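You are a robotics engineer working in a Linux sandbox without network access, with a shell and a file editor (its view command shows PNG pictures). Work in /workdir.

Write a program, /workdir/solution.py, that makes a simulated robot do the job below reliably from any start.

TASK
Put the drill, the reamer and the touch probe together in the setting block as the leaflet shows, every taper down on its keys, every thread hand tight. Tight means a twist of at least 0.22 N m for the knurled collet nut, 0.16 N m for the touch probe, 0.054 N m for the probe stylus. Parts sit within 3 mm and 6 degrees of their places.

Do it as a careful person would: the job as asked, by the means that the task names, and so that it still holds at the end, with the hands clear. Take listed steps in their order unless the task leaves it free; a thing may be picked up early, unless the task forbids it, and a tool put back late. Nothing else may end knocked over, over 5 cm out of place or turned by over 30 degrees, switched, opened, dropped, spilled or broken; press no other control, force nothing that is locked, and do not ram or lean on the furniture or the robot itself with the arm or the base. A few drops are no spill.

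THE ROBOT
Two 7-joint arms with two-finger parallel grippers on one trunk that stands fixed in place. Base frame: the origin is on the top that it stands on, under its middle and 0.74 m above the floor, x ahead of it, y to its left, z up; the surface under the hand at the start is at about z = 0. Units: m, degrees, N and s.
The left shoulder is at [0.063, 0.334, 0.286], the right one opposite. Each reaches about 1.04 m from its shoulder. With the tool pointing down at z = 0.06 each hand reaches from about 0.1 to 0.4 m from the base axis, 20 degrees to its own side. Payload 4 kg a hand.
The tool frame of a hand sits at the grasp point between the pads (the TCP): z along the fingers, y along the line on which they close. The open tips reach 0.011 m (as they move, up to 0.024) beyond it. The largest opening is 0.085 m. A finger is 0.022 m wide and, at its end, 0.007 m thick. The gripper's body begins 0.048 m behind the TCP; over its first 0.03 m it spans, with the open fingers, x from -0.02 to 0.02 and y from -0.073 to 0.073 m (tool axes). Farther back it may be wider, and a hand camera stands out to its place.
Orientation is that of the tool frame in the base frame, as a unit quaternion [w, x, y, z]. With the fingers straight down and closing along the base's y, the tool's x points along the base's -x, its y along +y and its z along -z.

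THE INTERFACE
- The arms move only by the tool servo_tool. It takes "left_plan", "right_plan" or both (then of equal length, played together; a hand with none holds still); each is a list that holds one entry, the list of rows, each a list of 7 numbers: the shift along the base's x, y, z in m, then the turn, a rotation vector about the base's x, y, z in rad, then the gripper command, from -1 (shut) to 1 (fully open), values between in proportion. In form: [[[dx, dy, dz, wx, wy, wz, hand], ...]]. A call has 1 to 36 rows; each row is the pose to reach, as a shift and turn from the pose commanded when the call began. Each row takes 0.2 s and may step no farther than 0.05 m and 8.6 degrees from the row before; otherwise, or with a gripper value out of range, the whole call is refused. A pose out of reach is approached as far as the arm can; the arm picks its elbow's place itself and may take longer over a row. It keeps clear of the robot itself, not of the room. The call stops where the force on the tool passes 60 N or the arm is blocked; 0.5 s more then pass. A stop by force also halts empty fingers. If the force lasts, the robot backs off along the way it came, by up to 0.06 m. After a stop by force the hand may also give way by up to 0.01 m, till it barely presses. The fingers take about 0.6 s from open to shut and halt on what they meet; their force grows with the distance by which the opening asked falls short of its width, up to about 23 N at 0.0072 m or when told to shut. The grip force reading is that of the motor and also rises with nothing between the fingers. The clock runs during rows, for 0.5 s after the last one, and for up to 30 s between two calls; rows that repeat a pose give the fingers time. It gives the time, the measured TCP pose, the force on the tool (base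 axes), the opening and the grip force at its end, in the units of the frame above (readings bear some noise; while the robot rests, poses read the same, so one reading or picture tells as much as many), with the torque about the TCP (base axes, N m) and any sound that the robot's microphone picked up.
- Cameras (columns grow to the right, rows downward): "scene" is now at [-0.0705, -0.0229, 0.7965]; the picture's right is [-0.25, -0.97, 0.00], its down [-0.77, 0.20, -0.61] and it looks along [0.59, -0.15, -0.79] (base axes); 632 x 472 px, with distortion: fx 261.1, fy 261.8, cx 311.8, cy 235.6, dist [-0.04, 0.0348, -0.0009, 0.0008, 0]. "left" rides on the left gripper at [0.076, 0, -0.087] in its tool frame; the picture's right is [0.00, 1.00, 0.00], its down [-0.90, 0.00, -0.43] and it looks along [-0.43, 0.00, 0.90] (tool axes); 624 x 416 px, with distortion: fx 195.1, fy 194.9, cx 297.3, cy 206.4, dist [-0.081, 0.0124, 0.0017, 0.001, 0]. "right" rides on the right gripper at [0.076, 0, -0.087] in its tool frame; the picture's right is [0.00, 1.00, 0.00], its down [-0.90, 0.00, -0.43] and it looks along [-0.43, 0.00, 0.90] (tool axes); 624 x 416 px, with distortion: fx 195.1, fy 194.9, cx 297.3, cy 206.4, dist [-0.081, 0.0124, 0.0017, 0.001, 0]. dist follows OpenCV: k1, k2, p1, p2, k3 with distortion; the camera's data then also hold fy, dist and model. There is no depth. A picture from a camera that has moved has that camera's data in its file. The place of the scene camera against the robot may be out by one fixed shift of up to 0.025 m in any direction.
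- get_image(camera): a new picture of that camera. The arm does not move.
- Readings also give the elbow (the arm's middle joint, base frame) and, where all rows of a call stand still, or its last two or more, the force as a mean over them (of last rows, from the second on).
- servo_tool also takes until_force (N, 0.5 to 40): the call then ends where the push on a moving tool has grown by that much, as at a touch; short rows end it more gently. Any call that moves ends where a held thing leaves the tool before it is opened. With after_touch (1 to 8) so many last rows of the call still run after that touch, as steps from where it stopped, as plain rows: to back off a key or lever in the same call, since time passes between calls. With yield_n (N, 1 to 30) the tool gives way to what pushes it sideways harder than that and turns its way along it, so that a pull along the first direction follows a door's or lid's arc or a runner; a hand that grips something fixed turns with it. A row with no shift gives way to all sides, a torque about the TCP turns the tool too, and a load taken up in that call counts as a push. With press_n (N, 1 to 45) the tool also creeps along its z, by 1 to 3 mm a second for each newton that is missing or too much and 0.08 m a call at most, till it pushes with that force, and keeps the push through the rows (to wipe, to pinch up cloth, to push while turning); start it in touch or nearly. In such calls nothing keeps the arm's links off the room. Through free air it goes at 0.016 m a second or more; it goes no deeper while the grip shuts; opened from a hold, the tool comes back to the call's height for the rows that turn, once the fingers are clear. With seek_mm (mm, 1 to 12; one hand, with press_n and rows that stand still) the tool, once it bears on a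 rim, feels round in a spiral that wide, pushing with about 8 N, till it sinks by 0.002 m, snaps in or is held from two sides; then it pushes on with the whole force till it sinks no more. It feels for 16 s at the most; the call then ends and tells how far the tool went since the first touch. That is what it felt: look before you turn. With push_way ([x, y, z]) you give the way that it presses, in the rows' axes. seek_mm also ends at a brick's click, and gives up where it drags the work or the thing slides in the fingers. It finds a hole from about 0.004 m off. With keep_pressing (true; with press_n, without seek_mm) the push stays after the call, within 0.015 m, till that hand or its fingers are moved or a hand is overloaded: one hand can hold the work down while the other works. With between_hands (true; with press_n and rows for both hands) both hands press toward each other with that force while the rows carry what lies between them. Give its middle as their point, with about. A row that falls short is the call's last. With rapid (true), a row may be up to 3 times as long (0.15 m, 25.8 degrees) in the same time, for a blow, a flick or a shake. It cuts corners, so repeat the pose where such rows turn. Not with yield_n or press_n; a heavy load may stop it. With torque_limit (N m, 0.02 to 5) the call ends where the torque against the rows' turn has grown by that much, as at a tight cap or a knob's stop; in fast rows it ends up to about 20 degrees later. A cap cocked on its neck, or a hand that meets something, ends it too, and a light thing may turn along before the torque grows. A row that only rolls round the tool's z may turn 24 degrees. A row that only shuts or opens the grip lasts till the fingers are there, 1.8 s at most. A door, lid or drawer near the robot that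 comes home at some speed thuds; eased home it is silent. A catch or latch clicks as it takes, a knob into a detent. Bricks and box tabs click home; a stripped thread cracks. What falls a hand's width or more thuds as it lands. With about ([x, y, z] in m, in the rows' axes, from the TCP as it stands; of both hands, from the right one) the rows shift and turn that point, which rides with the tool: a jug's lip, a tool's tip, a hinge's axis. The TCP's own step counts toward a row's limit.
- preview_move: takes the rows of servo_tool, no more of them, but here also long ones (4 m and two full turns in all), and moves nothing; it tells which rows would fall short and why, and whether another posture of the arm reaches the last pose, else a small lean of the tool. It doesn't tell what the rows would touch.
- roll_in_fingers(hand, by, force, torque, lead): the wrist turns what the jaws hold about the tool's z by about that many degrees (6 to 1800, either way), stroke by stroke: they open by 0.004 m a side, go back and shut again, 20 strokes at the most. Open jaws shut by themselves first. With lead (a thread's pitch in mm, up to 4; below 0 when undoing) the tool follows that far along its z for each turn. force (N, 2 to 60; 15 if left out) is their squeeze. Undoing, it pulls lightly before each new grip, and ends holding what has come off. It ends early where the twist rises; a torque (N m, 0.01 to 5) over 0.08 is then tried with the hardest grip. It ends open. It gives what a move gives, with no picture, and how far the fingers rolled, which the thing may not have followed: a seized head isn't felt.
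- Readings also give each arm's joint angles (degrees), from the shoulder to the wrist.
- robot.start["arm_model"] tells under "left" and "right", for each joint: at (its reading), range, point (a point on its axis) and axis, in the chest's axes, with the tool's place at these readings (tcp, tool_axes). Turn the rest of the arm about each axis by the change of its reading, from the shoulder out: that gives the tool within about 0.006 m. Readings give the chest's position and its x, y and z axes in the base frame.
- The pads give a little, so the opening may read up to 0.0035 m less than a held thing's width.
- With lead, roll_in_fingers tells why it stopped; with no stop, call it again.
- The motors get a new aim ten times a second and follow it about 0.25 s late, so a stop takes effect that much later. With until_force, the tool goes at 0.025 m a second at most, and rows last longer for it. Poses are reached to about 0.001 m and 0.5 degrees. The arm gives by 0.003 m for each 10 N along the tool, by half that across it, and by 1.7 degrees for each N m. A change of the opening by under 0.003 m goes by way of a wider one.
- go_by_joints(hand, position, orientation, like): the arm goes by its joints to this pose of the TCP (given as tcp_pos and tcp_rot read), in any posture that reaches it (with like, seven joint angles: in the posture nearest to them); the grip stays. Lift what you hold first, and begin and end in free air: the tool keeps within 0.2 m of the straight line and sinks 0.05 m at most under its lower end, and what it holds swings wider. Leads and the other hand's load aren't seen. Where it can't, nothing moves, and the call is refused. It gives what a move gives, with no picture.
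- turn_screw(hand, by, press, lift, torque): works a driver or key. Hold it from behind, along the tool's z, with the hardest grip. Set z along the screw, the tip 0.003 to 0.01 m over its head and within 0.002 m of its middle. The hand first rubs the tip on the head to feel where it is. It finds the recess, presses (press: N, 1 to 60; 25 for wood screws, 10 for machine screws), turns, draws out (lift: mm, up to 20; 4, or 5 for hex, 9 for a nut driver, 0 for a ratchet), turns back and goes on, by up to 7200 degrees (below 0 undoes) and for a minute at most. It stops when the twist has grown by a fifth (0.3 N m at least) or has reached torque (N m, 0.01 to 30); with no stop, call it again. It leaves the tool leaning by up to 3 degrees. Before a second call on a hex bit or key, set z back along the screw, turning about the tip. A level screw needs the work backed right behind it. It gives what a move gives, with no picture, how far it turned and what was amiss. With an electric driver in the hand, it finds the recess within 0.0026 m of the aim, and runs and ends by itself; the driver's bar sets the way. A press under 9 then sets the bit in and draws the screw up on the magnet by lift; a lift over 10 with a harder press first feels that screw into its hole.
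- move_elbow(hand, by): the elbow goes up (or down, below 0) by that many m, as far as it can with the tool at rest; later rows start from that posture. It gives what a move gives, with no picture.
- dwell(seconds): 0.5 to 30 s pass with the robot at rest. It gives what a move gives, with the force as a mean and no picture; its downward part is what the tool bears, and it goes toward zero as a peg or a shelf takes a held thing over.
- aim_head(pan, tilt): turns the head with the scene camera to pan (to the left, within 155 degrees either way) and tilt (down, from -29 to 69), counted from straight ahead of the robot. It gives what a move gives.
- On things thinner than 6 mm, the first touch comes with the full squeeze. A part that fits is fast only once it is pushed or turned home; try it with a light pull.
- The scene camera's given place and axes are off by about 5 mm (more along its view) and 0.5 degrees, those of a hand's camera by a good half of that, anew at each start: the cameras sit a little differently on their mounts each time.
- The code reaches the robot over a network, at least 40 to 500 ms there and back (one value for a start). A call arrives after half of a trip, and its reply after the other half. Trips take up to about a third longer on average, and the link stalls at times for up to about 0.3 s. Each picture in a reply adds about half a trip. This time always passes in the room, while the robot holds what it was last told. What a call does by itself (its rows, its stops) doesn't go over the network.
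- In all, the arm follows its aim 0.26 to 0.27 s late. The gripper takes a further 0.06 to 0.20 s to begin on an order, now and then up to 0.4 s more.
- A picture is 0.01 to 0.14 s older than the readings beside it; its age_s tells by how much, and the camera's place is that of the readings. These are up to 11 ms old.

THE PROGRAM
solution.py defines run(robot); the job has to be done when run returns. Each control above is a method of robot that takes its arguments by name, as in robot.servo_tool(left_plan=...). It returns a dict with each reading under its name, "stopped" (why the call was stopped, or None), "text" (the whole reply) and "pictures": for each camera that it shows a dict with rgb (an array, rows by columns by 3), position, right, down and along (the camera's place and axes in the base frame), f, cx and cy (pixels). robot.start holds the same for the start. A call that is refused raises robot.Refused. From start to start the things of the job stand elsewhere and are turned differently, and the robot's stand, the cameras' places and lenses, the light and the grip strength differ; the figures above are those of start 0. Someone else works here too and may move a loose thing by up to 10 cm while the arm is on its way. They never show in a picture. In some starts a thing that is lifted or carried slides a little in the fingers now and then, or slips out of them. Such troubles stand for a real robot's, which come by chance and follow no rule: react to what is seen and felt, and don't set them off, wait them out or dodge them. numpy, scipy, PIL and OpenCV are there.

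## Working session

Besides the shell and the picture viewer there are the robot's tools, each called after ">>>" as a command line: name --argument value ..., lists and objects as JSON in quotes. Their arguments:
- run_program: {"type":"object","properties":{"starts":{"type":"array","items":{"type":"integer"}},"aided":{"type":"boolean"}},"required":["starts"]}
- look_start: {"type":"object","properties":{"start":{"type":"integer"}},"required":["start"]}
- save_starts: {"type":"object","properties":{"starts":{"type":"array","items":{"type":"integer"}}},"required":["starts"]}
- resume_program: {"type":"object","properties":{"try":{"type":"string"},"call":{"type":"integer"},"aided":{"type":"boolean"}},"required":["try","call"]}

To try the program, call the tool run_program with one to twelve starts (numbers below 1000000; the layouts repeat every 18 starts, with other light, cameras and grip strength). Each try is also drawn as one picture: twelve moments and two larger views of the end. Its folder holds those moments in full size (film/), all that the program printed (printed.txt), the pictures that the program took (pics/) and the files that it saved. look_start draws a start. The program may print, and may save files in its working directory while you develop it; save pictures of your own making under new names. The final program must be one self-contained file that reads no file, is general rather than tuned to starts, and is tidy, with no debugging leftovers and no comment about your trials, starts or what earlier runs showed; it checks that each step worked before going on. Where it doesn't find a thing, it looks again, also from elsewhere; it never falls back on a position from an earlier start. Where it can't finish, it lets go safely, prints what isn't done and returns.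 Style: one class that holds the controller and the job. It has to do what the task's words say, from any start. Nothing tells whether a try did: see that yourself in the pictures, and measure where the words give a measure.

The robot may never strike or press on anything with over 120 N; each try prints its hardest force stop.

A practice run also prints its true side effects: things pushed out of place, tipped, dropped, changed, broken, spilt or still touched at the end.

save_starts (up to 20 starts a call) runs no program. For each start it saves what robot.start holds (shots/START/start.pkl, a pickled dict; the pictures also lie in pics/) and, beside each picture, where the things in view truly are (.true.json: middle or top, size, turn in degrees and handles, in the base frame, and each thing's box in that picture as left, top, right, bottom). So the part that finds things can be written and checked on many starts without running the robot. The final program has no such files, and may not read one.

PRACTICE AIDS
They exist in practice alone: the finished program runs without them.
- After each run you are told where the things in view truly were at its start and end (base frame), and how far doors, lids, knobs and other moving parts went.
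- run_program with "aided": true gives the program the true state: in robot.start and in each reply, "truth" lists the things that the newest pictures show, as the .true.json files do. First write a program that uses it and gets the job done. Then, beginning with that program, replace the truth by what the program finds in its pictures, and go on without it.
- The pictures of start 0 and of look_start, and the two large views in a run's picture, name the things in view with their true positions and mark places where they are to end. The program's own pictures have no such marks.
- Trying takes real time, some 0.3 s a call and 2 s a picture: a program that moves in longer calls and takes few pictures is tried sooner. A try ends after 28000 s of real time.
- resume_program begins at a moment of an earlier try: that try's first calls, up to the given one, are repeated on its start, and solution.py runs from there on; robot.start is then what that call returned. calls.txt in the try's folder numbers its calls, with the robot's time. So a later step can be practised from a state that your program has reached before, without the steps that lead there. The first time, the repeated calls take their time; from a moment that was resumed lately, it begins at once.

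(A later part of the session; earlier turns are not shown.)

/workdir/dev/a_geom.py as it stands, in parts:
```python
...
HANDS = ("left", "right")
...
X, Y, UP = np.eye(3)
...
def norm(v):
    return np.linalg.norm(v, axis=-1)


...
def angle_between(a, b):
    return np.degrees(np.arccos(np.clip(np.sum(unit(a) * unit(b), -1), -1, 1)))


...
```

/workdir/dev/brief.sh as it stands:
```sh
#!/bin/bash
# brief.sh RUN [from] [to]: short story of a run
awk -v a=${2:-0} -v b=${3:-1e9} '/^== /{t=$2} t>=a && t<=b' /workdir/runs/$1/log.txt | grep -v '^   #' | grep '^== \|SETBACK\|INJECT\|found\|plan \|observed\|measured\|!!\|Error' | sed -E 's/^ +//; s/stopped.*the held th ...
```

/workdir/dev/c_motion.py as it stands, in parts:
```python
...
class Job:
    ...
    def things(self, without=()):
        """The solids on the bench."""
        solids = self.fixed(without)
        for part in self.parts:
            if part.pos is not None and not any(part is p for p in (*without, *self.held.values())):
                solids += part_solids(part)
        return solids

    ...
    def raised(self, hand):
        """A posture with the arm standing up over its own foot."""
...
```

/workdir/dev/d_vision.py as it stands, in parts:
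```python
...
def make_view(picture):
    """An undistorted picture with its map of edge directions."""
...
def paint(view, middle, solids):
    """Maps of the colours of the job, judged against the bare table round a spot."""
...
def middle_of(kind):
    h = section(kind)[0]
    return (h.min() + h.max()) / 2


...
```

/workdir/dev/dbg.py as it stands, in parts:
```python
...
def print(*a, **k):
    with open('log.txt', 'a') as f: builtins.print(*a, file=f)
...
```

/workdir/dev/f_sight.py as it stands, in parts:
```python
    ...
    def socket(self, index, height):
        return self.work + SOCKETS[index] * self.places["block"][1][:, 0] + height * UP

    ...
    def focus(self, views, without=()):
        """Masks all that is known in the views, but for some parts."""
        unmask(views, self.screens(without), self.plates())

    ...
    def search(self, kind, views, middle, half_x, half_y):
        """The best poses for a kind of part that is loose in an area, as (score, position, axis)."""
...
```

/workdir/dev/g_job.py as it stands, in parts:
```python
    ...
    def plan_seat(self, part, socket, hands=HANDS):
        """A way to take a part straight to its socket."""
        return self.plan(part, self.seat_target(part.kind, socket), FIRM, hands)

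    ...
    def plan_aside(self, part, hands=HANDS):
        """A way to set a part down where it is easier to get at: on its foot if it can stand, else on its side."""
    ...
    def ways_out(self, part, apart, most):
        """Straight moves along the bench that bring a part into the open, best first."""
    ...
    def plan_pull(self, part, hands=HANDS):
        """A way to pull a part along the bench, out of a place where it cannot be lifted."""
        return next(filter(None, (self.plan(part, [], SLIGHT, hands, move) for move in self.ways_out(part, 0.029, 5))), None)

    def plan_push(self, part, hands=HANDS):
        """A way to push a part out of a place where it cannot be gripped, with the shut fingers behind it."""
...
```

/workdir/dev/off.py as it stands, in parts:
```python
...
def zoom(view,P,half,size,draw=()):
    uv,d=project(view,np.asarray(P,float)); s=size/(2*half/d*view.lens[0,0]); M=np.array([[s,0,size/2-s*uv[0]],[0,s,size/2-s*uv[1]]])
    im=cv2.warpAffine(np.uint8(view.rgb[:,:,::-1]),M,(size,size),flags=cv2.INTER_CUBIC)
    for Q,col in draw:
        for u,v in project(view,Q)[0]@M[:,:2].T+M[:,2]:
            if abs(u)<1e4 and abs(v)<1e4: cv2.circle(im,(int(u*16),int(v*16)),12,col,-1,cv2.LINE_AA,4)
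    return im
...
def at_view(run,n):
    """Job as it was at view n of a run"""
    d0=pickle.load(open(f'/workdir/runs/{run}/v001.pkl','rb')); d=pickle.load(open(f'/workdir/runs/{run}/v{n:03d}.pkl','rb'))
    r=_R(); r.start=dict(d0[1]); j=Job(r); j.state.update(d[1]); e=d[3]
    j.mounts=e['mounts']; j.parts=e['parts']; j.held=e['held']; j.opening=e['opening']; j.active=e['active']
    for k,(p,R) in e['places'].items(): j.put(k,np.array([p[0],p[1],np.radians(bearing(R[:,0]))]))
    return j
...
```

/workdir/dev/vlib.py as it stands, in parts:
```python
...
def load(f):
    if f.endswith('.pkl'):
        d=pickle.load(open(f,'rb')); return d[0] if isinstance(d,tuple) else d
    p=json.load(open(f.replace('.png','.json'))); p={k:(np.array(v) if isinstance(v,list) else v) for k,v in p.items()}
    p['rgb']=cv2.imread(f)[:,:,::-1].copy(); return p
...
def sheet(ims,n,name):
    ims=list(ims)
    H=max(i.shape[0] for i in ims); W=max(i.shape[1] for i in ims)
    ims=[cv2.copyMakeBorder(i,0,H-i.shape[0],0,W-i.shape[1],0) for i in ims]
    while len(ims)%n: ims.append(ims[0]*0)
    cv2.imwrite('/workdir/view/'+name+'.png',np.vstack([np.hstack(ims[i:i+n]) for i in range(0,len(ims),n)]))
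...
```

```bash
cd /workdir/runs/031_start211; ls; ls pics | wc -l; sed -n '100,104p' calls.txt; cd /workdir/dev; ./brief.sh 027_start139 0 700 | cut -c1-1500;  ./brief.sh 028_start13 0 900 | cut -c1-1500
```

```text
calls.txt
film
film.png
pics
printed.txt
solution.py
570
100 288.3 s servo_tool
101 288.6 s get_image
102 291.9 s servo_tool
103 297.2 s go_by_joints
104 297.6 s get_image
@0;found chuck 0.25 at [131,-59,23] 90;found chuck 0.23 at [238,-1,22] 89;found nut 0.58 at [300,-361,13] 0;found nut 0.56 at [529,-289,13] 0;found probe 0.45 at [411,-100,21] 0;found shank 0.16 at [254,-68,23] 91;found collet 0.33 at [283,-246,17] 0;found collet 0.25 at [421,-191,17] 0;@102;obs chuck 0.23 at [238,-2,23] 90;@145;obs chuck 0.29 at [132,-59,23] 90;plan chuck left 45 0.012 2.7 0.066 8.6 seat;@218;@246;meas chuck 0.35 0.0755 at [271,-151,70] 0;meas chuck 0.34 0.076 at [271,-151,71] 0;@275;meas chuck 0.41 0.0765 at [271,-151,71] 0;meas chuck 0.43 0.076 at [271,-151,71] 0;@286;obs shank 0.19 at [255,-68,23] 90;plan shank left 75 0.012 0.9 0.066 4.9 seat;@339;@370;meas shank 0.15 0.084 at [412,-293,73] 0;meas shank 0.22 0.084 at [412,-293,73] 0;@431;meas shank 0.12 0.078 at [412,-293,67] 0;meas shank 0.18 0.0775 at [412,-293,67] 0;@441;obs chuck 0.24 at [238,-2,22] 89;plan chuck right 55 0.012 1.4 0.066 5.2 seat;@477;!! go_by_joints it found no way there; nothing moved;@500;meas chuck 0.32 0.084 at [341,-222,79] 0;meas chuck 0.36 0.0845 at [341,-222,79] 0;@536;meas chuck 0.34 0.078 at [341,-222,73] 0;meas chuck 0.34 0.0785 at [341,-222,73] 0;@543;obs collet 0.33 at [421,-191,17] 0;plan collet right 0 0.03 0.0 0.045 0.4 seat;@569;@585;meas collet 0.28 0.109 at [271,-151,126] 0;meas collet 0.24 0.108 at [271,-151,125] 0;@595;obs collet 0.28 at [286,-245,17] 0;plan collet left 0 0.03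 0.0 0.045 2.2 seat;@661;@678;meas collet 0.17 0.107 at [341,-222,124] 0;meas collet 0.
@0;found chuck 0.24 err [0,0,-0] 90/89;found chuck 0.24 err [-2,-0,-0] 89/88;found nut 0.58 err [-0,-0,-0] 0/0;found nut 0.55 err [-0,-1,-0] 0/0;found probe 0.43 err [-0,0,0] 0/0;found shank 0.15 err [-0,0,0] 90/92;found collet 0.29 err [-0,-0,0] 0/0;found collet 0.26 err [-0,-1,0] 0/0;@98;obs chuck 0.25 err [-0,-0,-0] 89/88;plan chuck right 65 0.012 0.6 0.058 4.7 seat;@156;@175;meas chuck 0.29 0.0835 err [0,0,-0] 0/0;meas chuck 0.34 0.0835 err [0,0,-0] 0/0;@205;meas chuck 0.32 0.077 err [-0,-0,-1] 0/0;meas chuck 0.34 0.0765 err [-0,-0,-1] 0/0;@212;obs chuck 0.29 err [0,-0,-0] 89/89;plan chuck left 45 0.012 2.7 0.066 8.3 seat;@273;@299;meas chuck 0.31 0.0845 err [-0,0,0] 0/0;meas chuck 0.35 0.0845 err [-0,0,0] 0/0;@338;meas chuck 0.35 0.0775 err [-0,-0,-0] 0/0;meas chuck 0.36 0.078 err [-0,-0,0] 0/0;@355;obs shank 0.16 err [0,-0,1] 92/92;plan shank right 65 0.012 0.6 0.066 2.3 seat;INJECT drop in lift shank;! injected ;@403;found shank 0.13 err [0,-0,0] 74/74;obs shank 0.15 err [-0,-0,0] 74/74;plan shank right 55 0.012 0.0 0.066 1.9 seat;@453;@475;meas shank 0.22 0.083 err [0,-0,-1] 0/0;meas shank 0.24 0.0825 err [0,-0,-2] 0/0;@516;meas shank 0.2 0.077 err [0,-0,-1] 0/0;meas shank 0.22 0.0765 err [0,-0,-2] 0/0;@529;obs collet 0.26 err [0,-1,0] 0/0;plan collet right 0 0.03 0.0 0.045 0.4 seat;@558;@573;meas collet 0.33 0.107 err [-0,-0,-1] 0/0;meas collet 0.32 0.107 err [-0,-0,-1] 0/0;@584;obs collet 0.29 err [-0,-0,0] 0/0;plan collet left 0 0.03 0.0 0.045 1.7 seat;@638;@654;me
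```

View /workdir/runs/031_start211/film.png

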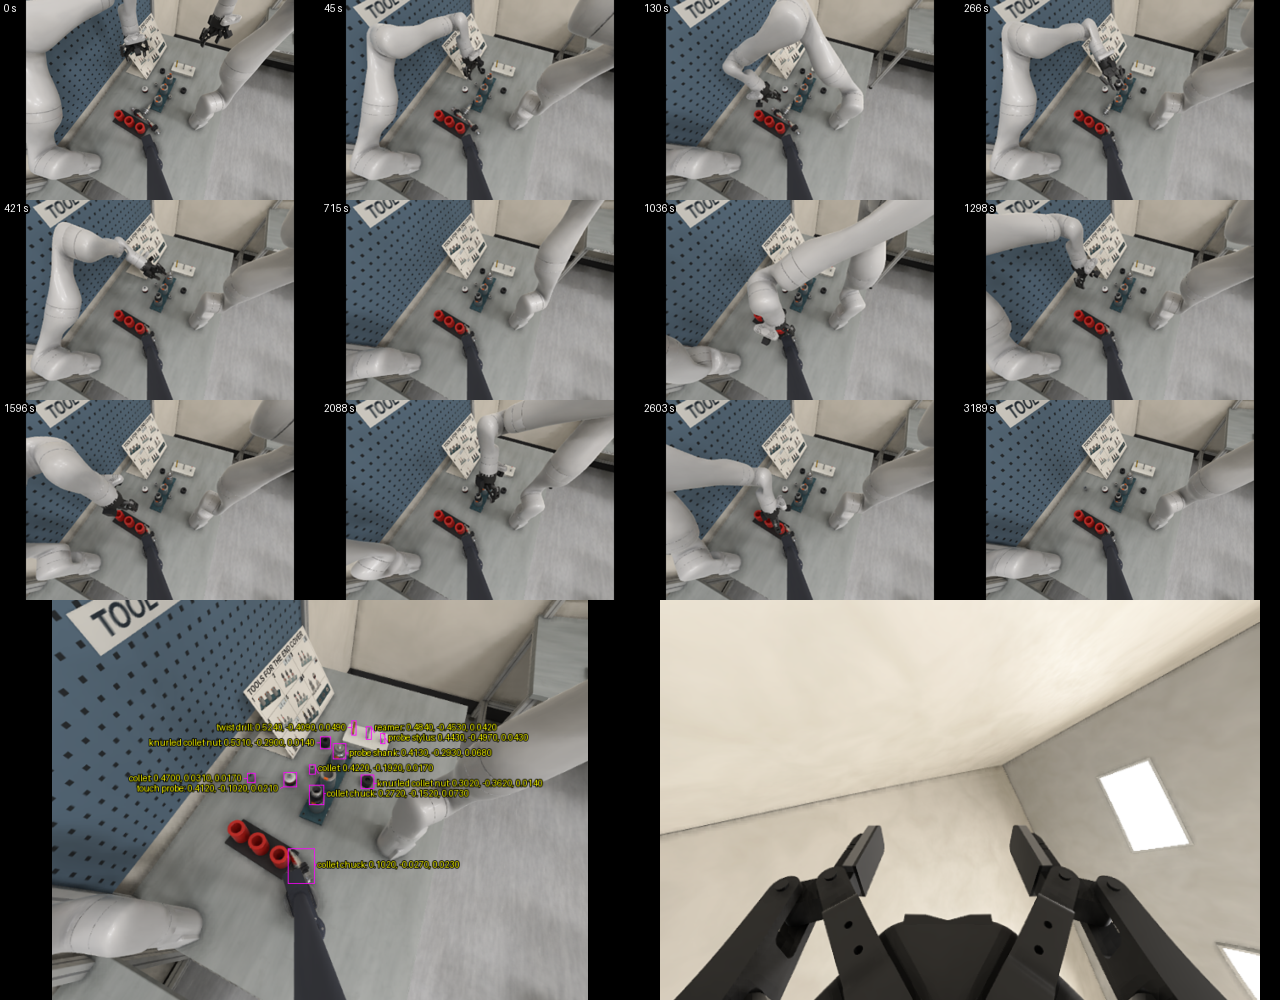

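```bash
cd /workdir/runs; for d in 031_*; do echo $d $(stat -c %y $d/calls.txt $d/printed.txt $d/film.png | cut -c12-19) $(ls -t $d/pics/*.png | sed -n '1p;$p' | xargs stat -c %y | cut -c12-19); done; cd 031_start211; ls pics | head -4; cat pics/$(ls pics | grep json | sed -n 30p) | head -c 600; echo; awk 'NR>1 && $2-p>25{printf "%s@%d ",$1,$2} {p=$2}' calls.txt; echo; ls pics/*.png | awk 'NR%14==0' | xargs stat -c '%n %y' | cut -c6-9,26-36 | tr '\n' ' '
```

```text
031_start200 00:00:00 00:51:47 00:00:00 00:00:00 00:00:00
031_start202 00:00:00 00:52:21 00:00:00 00:00:00 00:00:00
031_start203 00:00:00 00:52:34 00:00:00 00:00:00 00:00:00
031_start204 00:00:00 00:53:02 00:00:00 00:00:00 00:00:00
031_start205 00:00:00 00:58:11 00:00:00 00:00:00 00:00:00
031_start207 00:00:00 00:56:53 00:00:00 00:00:00 00:00:00
031_start208 00:00:00 00:52:27 00:00:00 00:00:00 00:00:00
031_start211 00:00:00 04:39:46 00:00:00 00:00:00 00:00:00
000_left.json
000_left.png
000_right.json
000_right.png
{"position": [0.0284, -0.1389, 0.1462], "right": [-0.1267, 0.992, -0.0025], "down": [0.6988, 0.0911, 0.7095], "along": [0.704, 0.0882, -0.7047], "f": 195.1, "cx": 297.3, "cy": 206.4, "fy": 194.9, "dist": [-0.081, 0.0124, 0.0017, 0.001, 0], "model": "radial", "age_s": 0.052}
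43@130 169@513 175@560 179@601 297@983 349@1148 354@1190 359@1232 477@1590 524@1737 531@1783 540@1838 544@1875 707@2373 733@2472 737@2508 741@2550 745@2594 908@3077 915@3123 925@3183 
032_-01 00:00:0 098_-01 00:00:0 208_1-01 00:00: 249_1-01 00:00: 295_-01 00:00:0 346_1-01 00:00: 397_-01 00:00:0 439_-01 00:00:0 477_1-01 00:00: 523_-01 00:00:0 574_1-01 00:00: 613_-01 00:00:0 658_1-01 00:00: 701_-01 00:00:0 745_-01 00:00:0 802_-01 00:00:0 839_-01 00:00:0 881_1-01 00:00: 928_-01 00:00:0 972_1-01 00:00: 
```

```bash
cd /workdir/dev; cat > t44.py <<'E'
from off import *
run='/workdir/runs/031_start211'; ims=[]
fs=sorted(glob.glob(run+'/pics/*.png'))
print(len(fs),[os.path.basename(f) for f in fs[:40]])
P=np.array([0.118,-0.045,0.02])
for f in fs:
    n=int(os.path.basename(f)[:3])
    if n>260: break
    c=json.load(open(f[:-4]+'.json')); c['rgb']=cv2.imread(f)[:,:,::-1].copy()
    if norm(np.array(c['position'])-P)>0.36 or angle_between(np.array(c['along']),P-c['position'])>42: continue
    im=zoom(make_view(c),P,0.11,220); cv2.putText(im,os.path.basename(f)[:-4],(4,16),0,0.5,(0,0,255),1); ims.append(im)
print(len(ims)); sheet(ims[:24],6,'a')
E
timeout 100 python t44.py; sed -n '40,100p' ../runs/031_start211/calls.txt | awk '{printf "%s:%d%s ",$1,$2,substr($4,1,3)}'
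```

```text
285 ['000_left.png', '000_right.png', '000_scene.png', '001_scene.png', '002_left.png', '003_right.png', '010_left.png', '014_left.png', '018_left.png', '022_left.png', '025_left.png', '027_left.png', '030_left.png', '032_left.png', '040_right.png', '044_right.png', '048_right.png', '050_right.png', '053_right.png', '056_right.png', '059_right.png', '061_right.png', '065_right.png', '079_right.png', '083_right.png', '087_right.png', '089_right.png', '098_left.png', '102_left.png', '107_left.png', '127_left.png', '131_left.png', '144_left.png', '149_left.png', '152_left.png', '154_left.png', '159_left.png', '179_left.png', '183_left.png', '200_right.png']
23
40:91get 41:96ser 42:97get 43:130go_ 44:130get 45:135go_ 46:135get 47:143ser 48:147ser 49:147get 50:150ser 51:152ser 52:153ser 53:155ser 54:157ser 55:159ser 56:164ser 57:165ser 58:167ser 59:169ser 60:172ser 61:173get 62:176go_ 63:177ser 64:178get 65:180ser 66:184ser 67:184get 68:189ser 69:190get 70:202ser 71:205go_ 72:208go_ 73:210go_ 74:216ser 75:219go_ 76:219get 77:227go_ 78:229ser 79:229get 80:236ser 81:240go_ 82:248go_ 83:248get 84:251ser 85:253ser 86:254ser 87:256ser 88:258ser 89:259ser 90:266go_ 91:267ser 92:269ser 93:270ser 94:271ser 95:274ser 96:277ser 97:279ser 98:281ser 99:286ser 100:288ser 
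```

View /workdir/view/a.png

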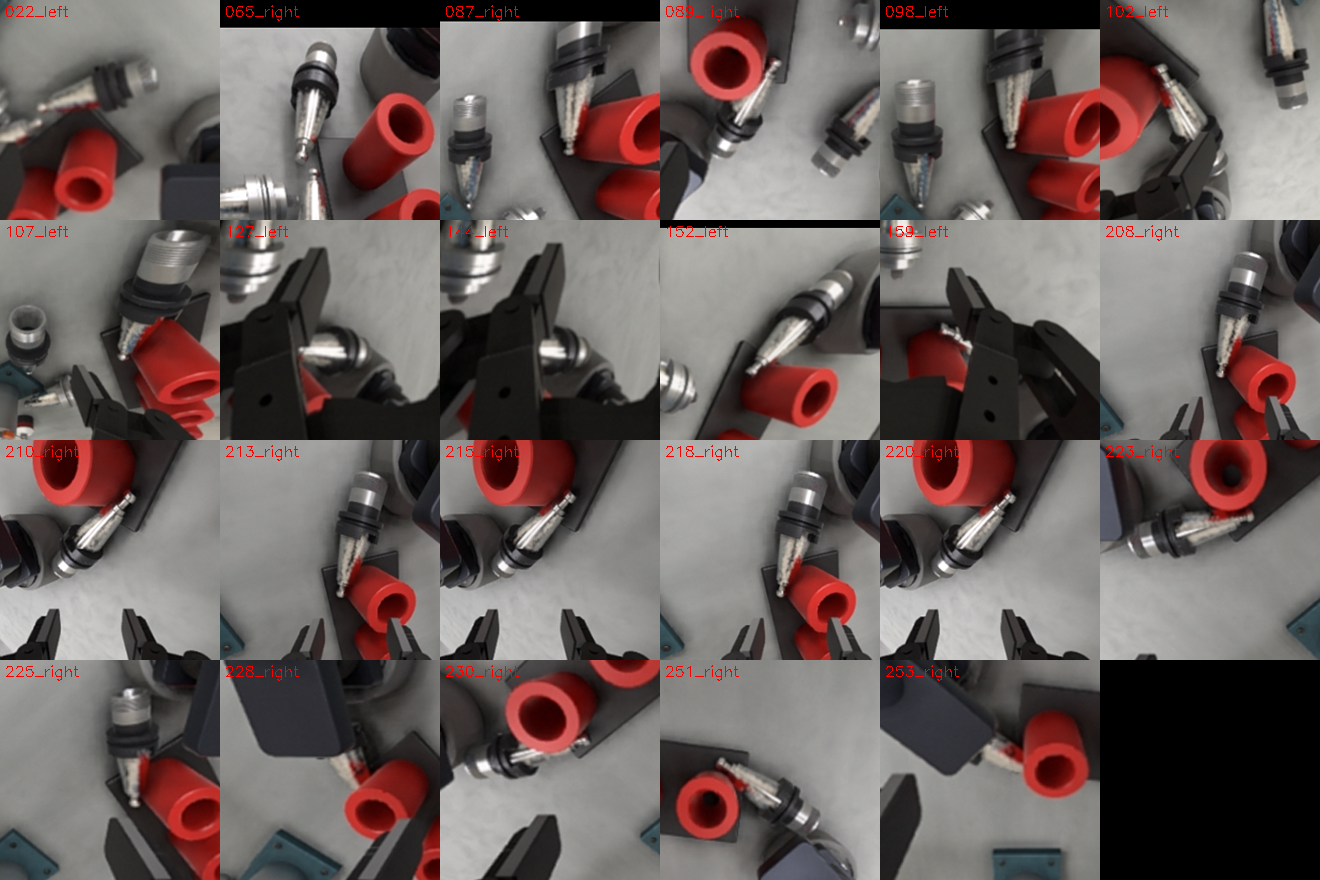

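```bash
cd /workdir/dev; cat > t45.py <<'E'
from off import *
def nook():
    f='/tmp/nook.pkl'
    j=at_view('027_start139',22)
    for h in HANDS: j.state[h+'_joint angles']=np.degrees(j.raised(h)).tolist()
    j.parked={'left'}; j.active='right'
    cs=[p for p in j.parts if p.kind=='chuck']; sh=next(p for p in j.parts if p.kind=='shank')
    for p,s in ((cs[0],0),(sh,2)): p.socket=s; p.pos=j.socket(s,0.078); p.axis=UP; p.done=True
    p=cs[1]; p.pos=None
    if not os.path.exists(f):
        views=[]
        for n in (208,210,223,225):
            g=f'/workdir/runs/031_start211/pics/{n}_right'; c=json.load(open(g+'.json')); c['rgb']=cv2.imread(g+'.png')[:,:,::-1].copy()
            v=make_view(c); paint(v,j.work,j.things()); views.append(v)
        j.focus(views); r=j.search('chuck',views,np.array([0.102,-0.027,0]),0.02,0.02)[0]; print(r,r[1]+middle_of('chuck')*r[2]); pickle.dump(r,open(f,'wb'))
    _,p.pos,p.axis=pickle.load(open(f,'rb')); p.pos=np.array([0.102,-0.027,0.023])-middle_of('chuck')*p.axis
    return j,p
if __name__=='__main__':
    j,p=nook()
    for name,f in (('seat',lambda:j.plan_seat(p,1)),('aside',lambda:j.plan_aside(p)),('pull',lambda:j.plan_pull(p)),('push',lambda:j.plan_push(p))):
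        t=time.process_time(); pl=f(); print(name,pl and (pl.hand,pl.grip.tilt,pl.grip.height,pl.move),round(time.process_time()-t),flush=True)
    print([m.round(3) for m in j.ways_out(p,0.029,5)])
E
timeout 280 python t45.py
```

```text
(np.float64(0.22406833066641774), array([ 0.0989, -0.0269,  0.0256]), array([-0.9738, -0.1859, -0.131 ])) [ 0.1038 -0.026   0.0262]
seat None 8
aside None 12
pull None 102
```

```bash
cd /workdir/dev; ls; wc -l *.py | tail -60; cat final.sh; cat t45.py
```

```text
a_geom.py
b_parts.py
bak1
bak2
bak3
brief.sh
build.sh
c_motion.py
cfg_drop.py
cfg_res.py
cfg_slide.py
d_vision.py
dbg.py
e1.py
e10.py
e11.py
e2.py
e3.py
e4.py
e5.py
e6.py
e6lib.py
e7.py
e8.py
e9.py
ed.py
f_sight.py
fake.py
final.sh
g_job.py
h_run.txt
inj.py
k1.py
k2.py
moves.py
off.py
q.py
story.sh
t1.py
t10.py
t11.py
t12.py
t13.py
t14.py
t15.py
t16.py
t17.py
t18.py
t19.py
t2.py
t20.py
t21.py
t22.py
t23.py
t24.py
t25.py
t26.py
t27.py
t28.py
t29.py
t3.py
t30.py
t31.py
t32.py
t33.py
t34.py
t35.py
t36.py
t37.py
t38.py
t39.py
t4.py
t40.py
t41.py
t42.py
t43.py
t44.py
t45.py
t5.py
t6.py
t7.py
t8.py
t9.py
vlib.py
xlib.py
    21 e8.py
     8 e9.py
     5 ed.py
   432 f_sight.py
    32 fake.py
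   479 g_job.py
    30 inj.py
    14 k1.py
     9 k2.py
    13 moves.py
   105 off.py
     4 q.py
     9 t1.py
    22 t10.py
    36 t11.py
    21 t12.py
    15 t13.py
    25 t14.py
    12 t15.py
    14 t16.py
    13 t17.py
    21 t18.py
    21 t19.py
     6 t2.py
    20 t20.py
    14 t21.py
    10 t22.py
     7 t23.py
     8 t24.py
    12 t25.py
    20 t26.py
    17 t27.py
    20 t28.py
    30 t29.py
    10 t3.py
     8 t30.py
    12 t31.py
     8 t32.py
    18 t33.py
    13 t34.py
     7 t35.py
    12 t36.py
    26 t37.py
    11 t38.py
    12 t39.py
    12 t4.py
    12 t40.py
    14 t41.py
     8 t42.py
    10 t43.py
    12 t44.py
    22 t45.py
    20 t5.py
     6 t6.py
    15 t7.py
    19 t8.py
    12 t9.py
    45 vlib.py
    58 xlib.py
  3459 total
#!/bin/bash
cd /workdir/dev; cat a_geom.py b_parts.py d_vision.py c_motion.py f_sight.py g_job.py h_run.txt | grep -v '# DEBUG' > ${1:-../solution.py}; python -c "import ast;ast.parse(open('${1:-/workdir/solution.py}').read())"
from off import *
def nook():
    f='/tmp/nook.pkl'
    j=at_view('027_start139',22)
    for h in HANDS: j.state[h+'_joint angles']=np.degrees(j.raised(h)).tolist()
    j.parked={'left'}; j.active='right'
    cs=[p for p in j.parts if p.kind=='chuck']; sh=next(p for p in j.parts if p.kind=='shank')
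    for p,s in ((cs[0],0),(sh,2)): p.socket=s; p.pos=j.socket(s,0.078); p.axis=UP; p.done=True
    p=cs[1]; p.pos=None
    if not os.path.exists(f):
        views=[]
        for n in (208,210,223,225):
            g=f'/workdir/runs/031_start211/pics/{n}_right'; c=json.load(open(g+'.json')); c['rgb']=cv2.imread(g+'.png')[:,:,::-1].copy()
            v=make_view(c); paint(v,j.work,j.things()); views.append(v)
        j.focus(views); r=j.search('chuck',views,np.array([0.102,-0.027,0]),0.02,0.02)[0]; print(r,r[1]+middle_of('chuck')*r[2]); pickle.dump(r,open(f,'wb'))
    _,p.pos,p.axis=pickle.load(open(f,'rb')); p.pos=np.array([0.102,-0.027,0.023])-middle_of('chuck')*p.axis
    return j,p
if __name__=='__main__':
    j,p=nook()
    for name,f in (('seat',lambda:j.plan_seat(p,1)),('aside',lambda:j.plan_aside(p)),('pull',lambda:j.plan_pull(p)),('push',lambda:j.plan_push(p))):
        t=time.process_time(); pl=f(); print(name,pl and (pl.hand,pl.grip.tilt,pl.grip.height,pl.move),round(time.process_time()-t),flush=True)
    print([m.round(3) for m in j.ways_out(p,0.029,5)])
```

```bash
cd /workdir/dev; cat g_job.py
```

```text
    # ------------------------------------------------------------ planning how to hold a part

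    def plan_pick(self, hand, part, grip, move=LIFT * UP, spin_room=0):
        """The best way for a hand to come to a part with a grip, and to move it or else to twist it."""
        others, best = self.things([part]), None
        pos, rot = tool_poses(grip, part.pos, part.axis, others, 0.0003)
        for margin, price in ((0.02, 0), (0.012, 0.8), (0.007, 2)) if len(pos) else ():
            opening = grip.width + margin
            gap = clearance(placed(hand_spheres(opening), pos, rot), others)
            costs = price + 2 * ramp(gap, 0.01, 0) + 8 * np.abs(rot[:, 2, 1])
            chains = []
            for p, r in zip(pos, rot):
                way = [p - back * r[:, 2] for back in (HOVER, 0.04, 0.025, 0.012, 0)]
                turns = [turn(UP, -angle) @ r for angle in range(20, spin_room + 1, 20)]
                way += [p] * len(turns) or [p + share * move for share in (0.12, 0.3, 0.5, 0.75, 1)]
                chains.append((np.array(way), np.array([r] * (len(way) - len(turns)) + turns)))
            found = self.choose(hand, chains, costs, others, 0.0005, opening=opening, load=np.zeros((0, 4)), alone=True)
            if found and (best is None or found.cost < best.cost):
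                best = Thing(**vars(found), part=part, hand=hand, grip=grip, opening=opening, rot=rot[found.index], move=move)
            if best and gap[best.index] > 0.008:
                break
        return best

    def plan_put(self, hand, part, grip, targets, start=None):
        """The best way to bring a part to one of some targets (position, axis, rise over it) and to draw back."""
        others, least, chains, goals = self.things([part]), -0.0005 if self.held[hand] else 0.001, [], []
        for target in targets:
            for p, r in zip(*tool_poses(grip, *target[:2], others, least - 0.0005, 15 if len(targets) < 3 else 45)):
                way = [p + rise * UP for rise in np.linspace(target[2], 0, 5)] + [p - back * r[:, 2] for back in (0.03, HOVER)]
                chains.append((np.array(way), np.array([r] * 7)))
                goals.append((target, r))
        best = self.choose(hand, chains, [3 * abs(r[2, 1]) for _, r in goals], others, least, start,
                           opening=grip.width + RELEASE, load=np.zeros((0, 4)), alone=True)
        return best and Thing(**vars(best), target=goals[best.index][0], rot=goals[best.index][1])

    def plan(self, part, targets, hold, hands, move=LIFT * UP):
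        """The best hand, grip and way to make a move with a part and to take it on to one of some targets, or None."""
        best = None
        for grip, hand in product(grips_of(part.kind), hands):
            price = grip.cost + 1.2 * (hand != self.active)
            if grip.hold > hold or (best and price + 0.5 + best.total / 5 > best.total):
                continue
            pick = self.plan_pick(hand, part, grip, move)
            if pick and not (best and price + pick.cost > best.total):
                put = self.plan_put(hand, part, grip, targets, pick.last) if targets else Thing(cost=0)
                if put and not (best and price + pick.cost + put.cost > best.total):
                    best = Thing(**vars(pick), total=price + pick.cost + put.cost, targets=targets)
        return best

    def seat_target(self, kind, socket):
        seat = SEATS[kind]
        return [(self.socket(socket, seat.entered - 0.003), UP, seat.clear - seat.entered + 0.025)]

    def free_targets(self, part, rise):
        """Poses for a part on a clear piece of the bench near the block, with its axis rising at an angle."""
        grid = ground_grid(self.work, self.places["block"][1], 0.45, 0.27, 0.03).reshape(-1, 3)
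        gap = clearance(np.c_[grid + 0.01 * UP, np.zeros(len(grid))][:, None], self.things() + self.trunk + self.feet(0.15), 0.11)
        scores = 8 * gap - norm(grid - self.work) + self.random.uniform(0, 0.1, len(grid)) - 9 * (gap < 0.075)
        spots = peaks(grid, scores, 0.08, 4)
        axes = turn(UP, self.random.uniform(0, 60) + np.arange(0, 360, 60 if abs(rise) < 90 else 360)) @ turn(Y, -rise) @ X
        return [(spot + (sags(part.kind, axis).max() + 0.002) * UP - middle_of(part.kind) * axis, axis, LIFT)
                for spot in spots for axis in axes]

    def plan_seat(self, part, socket, hands=HANDS):
        """A way to take a part straight to its socket."""
        return self.plan(part, self.seat_target(part.kind, socket), FIRM, hands)

    def handy(self, kind, pos, axis):
        """Whether a part that lay at a pose could be gripped aslant from its top end, as its seat needs."""
        part = Thing(kind=kind, pos=pos - 0.002 * UP, axis=axis)
        return any(self.plan_pick(hand, part, grip) for grip, hand in product(grips_of(kind), HANDS)
                   if grip.hold == FIRM and grip.tilt in (55, 60))

    def plan_aside(self, part, hands=HANDS):
        """A way to set a part down where it is easier to get at: on its foot if it can stand, else on its side."""
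        if not self.plan(part, [], WEAK, hands):
            return None
        standing = 90 in RESTS[part.kind] and self.plan(part, self.free_targets(part, 90), WEAK, hands)
        if standing:
            return standing
        targets = self.free_targets(part, 0)
        handy = [target for target in targets if self.handy(part.kind, *target[:2])]
        return (handy and self.plan(part, handy, WEAK, hands)) or self.plan(part, targets, WEAK, hands)

    def ways_out(self, part, apart, most):
        """Straight moves along the bench that bring a part into the open, best first."""
        moves = np.array([length * heading(angle) for length in (0.025, 0.045, 0.07, 0.1) for angle in range(0, 360, 6)])
        body = part_spheres(part.kind, part.pos + 0.002 * UP, part.axis)
        way = placed(body, np.linspace(0 * moves, moves, 12), np.eye(3))
        walls = [box(centre + UP * (half[2] - 0.002), rot, 2 * half * (0.5, 0.5, 1)) for _, centre, rot, half in self.plates()
                 if centre[2] + half[2] > (body[:, 2] - body[:, 3]).min() + 0.002]
        gap = clearance(way, self.screens([part]) + walls + self.trunk + self.walls + self.feet(0.06), 0.07)
        gain = 30 * (gap[-1] - gap[0]) + 2 * (norm(part.pos - self.work) - norm(part.pos + moves - self.work))
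        good = (gain > 0.06) & (gap.min(0) > min(gap[0, 0], 0) - 0.002)
        gain += 0.5 * np.abs(unit(moves) @ part.axis) + self.random.uniform(0, 0.1, len(moves))
        return peaks(moves[good], gain[good], apart, most)

    def plan_pull(self, part, hands=HANDS):
        """A way to pull a part along the bench, out of a place where it cannot be lifted."""
        return next(filter(None, (self.plan(part, [], SLIGHT, hands, move) for move in self.ways_out(part, 0.029, 5))), None)

    def plan_push(self, part, hands=HANDS):
        """A way to push a part out of a place where it cannot be gripped, with the shut fingers behind it."""
        others, shut = self.things([part]), hand_spheres(0)
        for move in self.ways_out(part, 0.004, 120):
            pos, rot, costs = push_poses(part, unit(move), others + self.walls)
            move = move + 0.005 * unit(move)
            way = np.stack([pos - back * rot[:, :, 2] for back in (HOVER, 0.03, 0.012)]
                           + [pos + share * move for share in np.linspace(0, 1, 7)] + [pos + move - HOVER * rot[:, :, 2]], 1)
            spheres = placed(shut, way, rot[:, None])
            gap = clearance(spheres, others + self.walls, 0.008).min(-1)
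            good = (gap > GRAZE) & (clearance(spheres[:, :4], part_solids(part), 0.008).min(-1) > 0.001)
            chains = [(p, np.array([r] * len(p))) for p, r in zip(way[good], rot[good])]
            for hand in sorted(hands, key=lambda hand: hand != self.active):
                best = self.choose(hand, chains, (costs - 200 * gap)[good], others, GRAZE,
                                   opening=0, load=np.zeros((0, 4)), alone=True)
                if best:
                    pos, rot = pos[good][best.index], rot[good][best.index]
                    grip = Thing(kind=part.kind, pos=(part.pos - pos) @ rot, axis=part.axis @ rot, height=0, width=0, tilt=90)
                    return Thing(**vars(best), part=part, hand=hand, grip=grip, opening=0, rot=rot, move=move, targets=[])
        return None

    def plan_room(self, part):
        """A way to move another part, if that is what keeps the hand from this one."""
        others = [other for other in self.loose() if other is not part and self.shape(other) == other.kind]
        for other in sorted(others, key=lambda other: norm(other.pos - part.pos))[:3]:
            pos, other.pos = other.pos, None
            helps = self.plan_aside(part) or self.plan_pull(part)
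            other.pos = pos
            for planner in (self.plan_aside, self.plan_pull) if helps else ():
                plan = planner(other)
                if plan:
                    return plan, partial(planner, other)
        return None, None

    # ------------------------------------------------------------ handling a part

    def approach(self, hand, pos, rot, back, **options):
        """Comes to a pose from the side of back in shortening steps, which leaves the joints' friction little effect."""
        for left in (0.012, 0.005, 0):
            reply = self.line(hand, pos + left * back, rot, rest=int(left < 0.01), **options)
            if reply["stopped"]:
                return norm(self.pose(hand)[0] - pos)
        return 0

    def carry_pose(self, hand):
        pos, rot = self.pose(hand)
        grip = self.held[hand].grip
        return pos + rot @ grip.pos, rot @ grip.axis

    def holds_well(self, hand):
        return abs(self.gap(hand) - self.held[hand].grip.width + 0.0005) < 0.0035

    def check_hold(self, hand):
        if self.gap(hand) < 0.0015:
            raise Setback(f"the {self.held[hand].kind} has slipped out")

    def fumble(self, hand, why):
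        """Lets go of what is not the part as it was seen, and counts that part as missing."""
        part = self.held[hand]
        self.release(hand)
        self.give_up(part)
        raise Setback(f"the {part.kind} {why}")

    def take(self, plan, views=()):
        """Goes over a part, makes sure that it is still there, and grips it."""
        part, hand, grip = plan.part, plan.hand, plan.grip
        self.use(hand)
        self.fingers(hand, plan.opening)
        self.travel(hand, plan.first)
        if views:
            view = self.snap(hand)
            pos, axis, score = self.refit(part, [*views, view])
            fresh = judge(self.shape(part), [view], pos, axis, 0.01)
            print("   hover", round(score, 2), round(fresh, 2), round(in_sight(self.shape(part), view, pos, axis), 2), (pos - part.pos) * 1000, self.miss(part, pos, axis))  # DEBUG
            if norm(pos - part.pos) > 0.004 or (fresh < 0.4 * score and in_sight(self.shape(part), view, pos, axis) > 0.3):
                raise Setback(f"the {part.kind} has moved")
            part.pos, part.axis = pos, axis
            self.tell_ends(part, [*views, view])
            if part.axis @ axis < 0:
                raise Setback(f"the {part.kind} lies the other way round")
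        rot = swing(plan.rot @ grip.axis, part.axis) @ plan.rot
        if self.approach(hand, part.pos - rot @ grip.pos, rot, -rot[:, 2], until_force=8) > 0.003:
            raise Setback(f"the hand met something on its way to the {part.kind}")
        self.fingers(hand, 0)
        pos, rot = self.pose(hand)
        point, axis = (part.pos + grip.height * part.axis - pos) @ rot, grip.axis
        if grip.width:
            point, axis = point * (1, 0, 1), axis if axis[1] else unit(part.axis @ rot * (1, 0, 1))
        part.grip, part.askew = Thing(**{**vars(grip), "pos": point - grip.height * axis, "axis": axis}), False
        self.held[hand] = part
        if not self.holds_well(hand):
            self.fumble(hand, "is not between the fingers")
        self.inspect_grip(hand)  # DEBUG

    def lift(self, hand):
        if self.shift(hand, 0.03 * UP, step=0.005, until_force=25)["stopped"] and self.gap(hand) > 0.0015:
            self.fumble(hand, "is stuck")
        self.unseat(self.held[hand])
        self.check_hold(hand)
        self.unhindered(hand, self.shift(hand, (LIFT - 0.03) * UP, step=0.015))

    def pull(self, hand, move):
        self.shift(hand, 0.002 * UP)
        self.shift(hand, move, step=0.004, until_force=10)
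        self.shift(hand, -0.002 * UP)
        self.release(hand)

    def bring(self, hand, targets):
        """Carries the held part over the best of some targets; returns that target and the tool's axes there."""
        part = self.held[hand]
        put = self.plan_put(hand, part, part.grip, targets)
        if put is None:
            part.askew = True
            raise Setback(f"the {part.kind} cannot be brought to its place as it is held")
        self.travel(hand, put.first)
        self.inspect_grip(hand)  # DEBUG
        return put.target, swing(put.rot @ part.grip.axis, put.target[1]) @ put.rot

    def release(self, hand):
        """Lets go of the part where it is and draws the hand back."""
        part = self.held[hand]
        part.pos, part.axis = self.carry_pose(hand)
        if part.socket is not None:
            part.pos, part.axis = self.socket(part.socket, part.pos[2]), UP
        elif abs(part.axis[2]) > 0.985:
            part.axis = np.sign(part.axis[2]) * UP
        self.fingers(hand, max(part.grip.width, self.gap(hand)) + RELEASE)
        self.held[hand] = None
        self.shift(hand, -self.pose(hand)[1][:, 2] * (HOVER if part.grip.tilt else LIFT), step=0.015)

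    def set_down(self, hand, targets=None):
        """Puts the held part on a clear piece of the bench."""
        part = self.held[hand]
        for rise in (90, 0, 25, -25, 50, -50, 70, -90)[90 not in RESTS[part.kind]:] if targets is None else ():
            targets = self.free_targets(part, rise)
            if self.plan_put(hand, part, part.grip, targets):
                break
        (pos, _, _), rot = self.bring(hand, targets)
        pos = pos - rot @ part.grip.pos
        if not self.line(hand, pos + 0.015 * UP, rot, until_force=3)["stopped"]:
            self.line(hand, pos - 0.006 * UP, rot, step=0.002, until_force=3)
        self.check_hold(hand)
        self.release(hand)

    def press(self, hand):
        self.play(hand, [(np.zeros(3), np.zeros(3))] * 8, press_n=7, push_way=[0, 0, -1])

    def foot_height(self, hand):
        self.check_hold(hand)
        print("   foot", self.carry_pose(hand)[0] - self.socket(self.held[hand].aim, 0))  # DEBUG
        return self.carry_pose(hand)[0][2]

    def sound(self, hand, place, rot, level):
        """Lowers the held part from a level over a place till it sinks no more; returns its height there."""
        part = self.held[hand]
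        seat, base = SEATS[part.kind], place - rot @ part.grip.pos
        touched = self.approach(hand, base + level * UP, rot, UP, until_force=5)
        if not touched and level > seat.home + 0.05:
            touched = self.line(hand, base + (seat.home + 0.03) * UP, rot, step=0.005, rest=1, until_force=5)["stopped"]
        if not touched:
            self.line(hand, base + (seat.home - 0.003) * UP, rot, step=0.0025, until_force=4)
        height, before = self.foot_height(hand), np.inf
        while min(seat.entered, seat.home + 0.008) < height < before - 0.005:
            self.press(hand)
            height, before = self.foot_height(hand), height
        return height

    def insert(self, hand, socket):
        """Puts the held part into or onto its place; where it meets the rim, it feels for the place round about."""
        part = self.held[hand]
        part.aim = socket  # DEBUG
        seat = SEATS[part.kind]
        rot = self.bring(hand, self.seat_target(part.kind, socket))[1]
        level, rims, limit = seat.clear, [], seat.entered - 0.002 * (part.grip.tilt > 0)
        for offset in seat.play * PECKS @ (np.cross(rot[:, 1], UP), rot[:, 1]):
            height = self.sound(hand, self.socket(socket, 0) + offset, rot, level)
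            if height < limit:
                part.socket = socket
                return
            if height < seat.rim + 0.009:
                rims.append(height)
                limit = max(rims) - seat.rim + seat.entered
            level = min(height, seat.clear + 0.006) + 0.004
            self.shift(hand, (level + 0.012 - height) * UP, step=0.008)
        part.askew = True
        self.shift(hand, max(0, seat.clear + 0.02 - self.foot_height(hand)) * UP, step=0.01)
        raise Setback(f"the {part.kind} does not go in")

    def fasten(self, hand):
        """Turns a holder till it drops over its keys and they stop it, turns a thread tight, or presses a part home."""
        part = self.held[hand]
        part.tries += 1
        if part.kind in HOLDERS:
            reply = self.shift(hand, np.zeros(3), -np.radians(180) * UP, press_n=6, torque_limit=0.15)
            part.tight = "torque" in (reply["stopped"] or "")
        elif part.kind in THREADS:
            pitch, torque = THREADS[part.kind]
            for _ in range(2):
                reply = self.call("roll_in_fingers", hand=hand, by=900, lead=pitch, torque=torque)
                self.opening[hand] = self.gap(hand)
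                part.rolled += reply["fingers rolled"]
                part.tight = "torque asked" in (reply["stopped"] or "")
                if reply["stopped"]:
                    break
        else:
            self.press(hand)
            part.tight = True

    def unscrew(self, hand):
        pitch, torque = THREADS[self.held[hand].kind]
        for _ in range(2):
            if self.call("roll_in_fingers", hand=hand, by=-900, lead=-pitch, torque=1.5 * torque)["stopped"]:
                break
        self.fingers(hand, 0)

    # ------------------------------------------------------------ the job

    def pick_up(self, plan, replan):
        """Looks at a part closely, plans anew and grips it; returns the plan, or None if things have changed."""
        self.use(plan.hand)
        views = self.observe(plan.hand, plan.part)
        plan = views and (replan([plan.hand]) or replan())
        if plan:
            print("   plan", plan.part.kind, plan.hand, plan.grip.tilt, plan.grip.height, round(getattr(plan.grip, "cost", 0), 1), round(plan.opening, 3), round(plan.cost, 1), replan.func.__name__)  # DEBUG
            self.take(plan, views)
        return plan or None

    def move_aside(self, plan, replan):
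        plan = self.pick_up(plan, replan)
        if plan and plan.targets:
            self.lift(plan.hand)
            self.set_down(plan.hand, plan.targets)
        elif plan:
            self.pull(plan.hand, plan.move)

    def fetch(self, items):
        """Lifts a part for one of some empty places; where none can be taken as it lies, it makes one easier to get at."""
        for part in self.parts:
            if part.pos is None:
                self.hunt(part, [socket for kind, socket in items if kind == part.kind])
                if part.socket is not None:
                    return
        choices = [(part, socket) for kind, socket in items for part in self.loose() if part.kind == kind]
        if not choices:
            raise Setback(f"the {items[0][0]} was not found")
        for kind, socket in items:
            plans = [plan for part, place in choices if place == socket and (plan := self.plan_seat(part, socket))]
            if plans:
                plan = min(plans, key=lambda plan: plan.total)
                plan = self.pick_up(plan, partial(self.plan_seat, plan.part, socket))
                if plan:
                    self.lift(plan.hand)
                return
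        parts = [part for part in self.loose() if any(part is choice for choice, _ in choices)]
        for planner, part in product((self.plan_aside, self.plan_pull, self.plan_push), parts):
            plan = planner(part)
            if plan:
                return self.move_aside(plan, partial(planner, part))
        for part in parts:
            plan, replan = self.plan_room(part)
            if plan:
                return self.move_aside(plan, replan)
        for part in parts:
            self.letdowns.append((part.kind, part.pos))
            self.observe(self.active, part)
        raise Setback(f"the {parts[0].kind} cannot be gripped where it is")

    def deliver(self, hand, items):
        """Puts the held part in an empty place of its kind, or back on the bench if it is not held well for that."""
        part = self.held[hand]
        self.check_hold(hand)
        sockets = [socket for kind, socket in items if kind == part.kind and part.grip.hold == FIRM
                   and self.plan_put(hand, part, part.grip, self.seat_target(kind, socket))]
        if not sockets or part.askew or not self.holds_well(hand):
            return self.set_down(hand)
        self.insert(hand, sockets[0])
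        if part.grip.tilt == 0:
            self.fasten(hand)
        self.release(hand)

    def regrip(self, part):
        """Grips a part on its socket from above."""
        grip = next(grip for grip in grips_of(part.kind) if grip.tilt == 0)
        for hand in (self.active, OTHER[self.active]):
            plan = self.plan_pick(hand, part, grip, spin_room=180 if part.kind in HOLDERS else 20)
            if plan:
                return self.take(plan)
        raise Setback(f"the {part.kind} cannot be reached on its socket")

    def finish(self, part):
        """Measures a part on its socket; if it is not home and tight, fastens it further or takes it out again."""
        seat = SEATS[part.kind]
        self.measure(self.active, part)
        if part.pos is None:
            return
        home = part.pos[2] < seat.home + 0.003 and (part.kind not in THREADS or part.rolled > 700)
        part.done = home and part.tight
        if part.done:
            return
        jammed = part.tries > 2 or (part.tight and part.kind in THREADS)
        self.regrip(part)
        if part.pos[2] < seat.entered + 0.001 and not jammed:
            self.fasten(self.active)
            self.release(self.active)
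        else:
            if part.rolled:
                self.unscrew(self.active)
            self.lift(self.active)

    def advance(self, step):
        """Does what is next for a step of the leaflet."""
        placed_parts = [part for part in self.parts if (part.kind, part.socket) in step]
        empty = [item for item in step if item not in [(part.kind, part.socket) for part in placed_parts]]
        unfinished = [part for part in placed_parts if not part.done]
        if self.held[self.active]:
            self.deliver(self.active, empty)
        elif unfinished:
            self.finish(unfinished[0])
        else:
            self.fetch(empty)

    def recover(self):
        """After a setback: sees what the hand still holds, and gets it clear of the things round it."""
        hand = self.active
        part, (pos, rot) = self.held[hand], self.pose(hand)
        if part and part.socket is not None:
            self.release(hand)
        elif part and self.shift(hand, np.zeros(3), rest=1)[hand + "_opening"] < 0.0015:
            self.held[hand] = None
            self.lose(part, pos)
        if self.room(hand, self.joints(hand), self.things()) < 0.012:
            self.shift(hand, 0.05 * (UP if self.held[hand] else -rot[:, 2]), step=0.01, until_force=15)

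    def persist(self, action, finished, passes):
        """Repeats an action till its end is reached, through setbacks; returns what stands in the way, or None."""
        trouble, end = None, self.state["t"] + PATIENCE
        for _ in range(passes):
            if self.state["t"] > end:
                break
            try:
                print("==", self.state["t"], sum(p.done for p in self.parts))  # DEBUG
                if trouble:
                    self.recover()
                trouble = None
                action()
                if finished():
                    return None
            except (Setback, self.robot.Refused, ValueError) as setback:
                trouble = setback
                print("SETBACK", setback, "" if type(setback) is Setback else traceback.format_exc())  # DEBUG
        return trouble or "it does not come right"

    def open_items(self, step):
        return [item for item in step if item not in [(part.kind, part.socket) for part in self.parts if part.done]]

    def withdraw(self):
        """Sets down what the hand still holds and raises both arms."""
        self.recover()
        if self.held[self.active]:
            self.set_down(self.active)
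        for hand in (self.active, OTHER[self.active]) if "block" in self.places else ():
            self.park(hand)

    def work_through(self):
        """Does the steps of the leaflet in their order, gets the hands clear and tells how it went."""
        trouble = self.persist(self.explore, self.loose, 3)
        for step in STEPS:
            if not trouble:
                trouble = self.persist(partial(self.advance, step), lambda: not self.open_items(step), 14 + 10 * len(step))
        stuck = self.persist(self.withdraw, lambda: True, 4)
        if trouble:
            left = [f"{kind} on socket {socket + 1}" for step in STEPS for kind, socket in self.open_items(step)]
            print(f"Not done ({trouble}): {', '.join(left)}.")
        else:
            print("All parts are seated and the threads are tight.")
        if stuck:
            print(f"The hands are not clear ({stuck}).")
```

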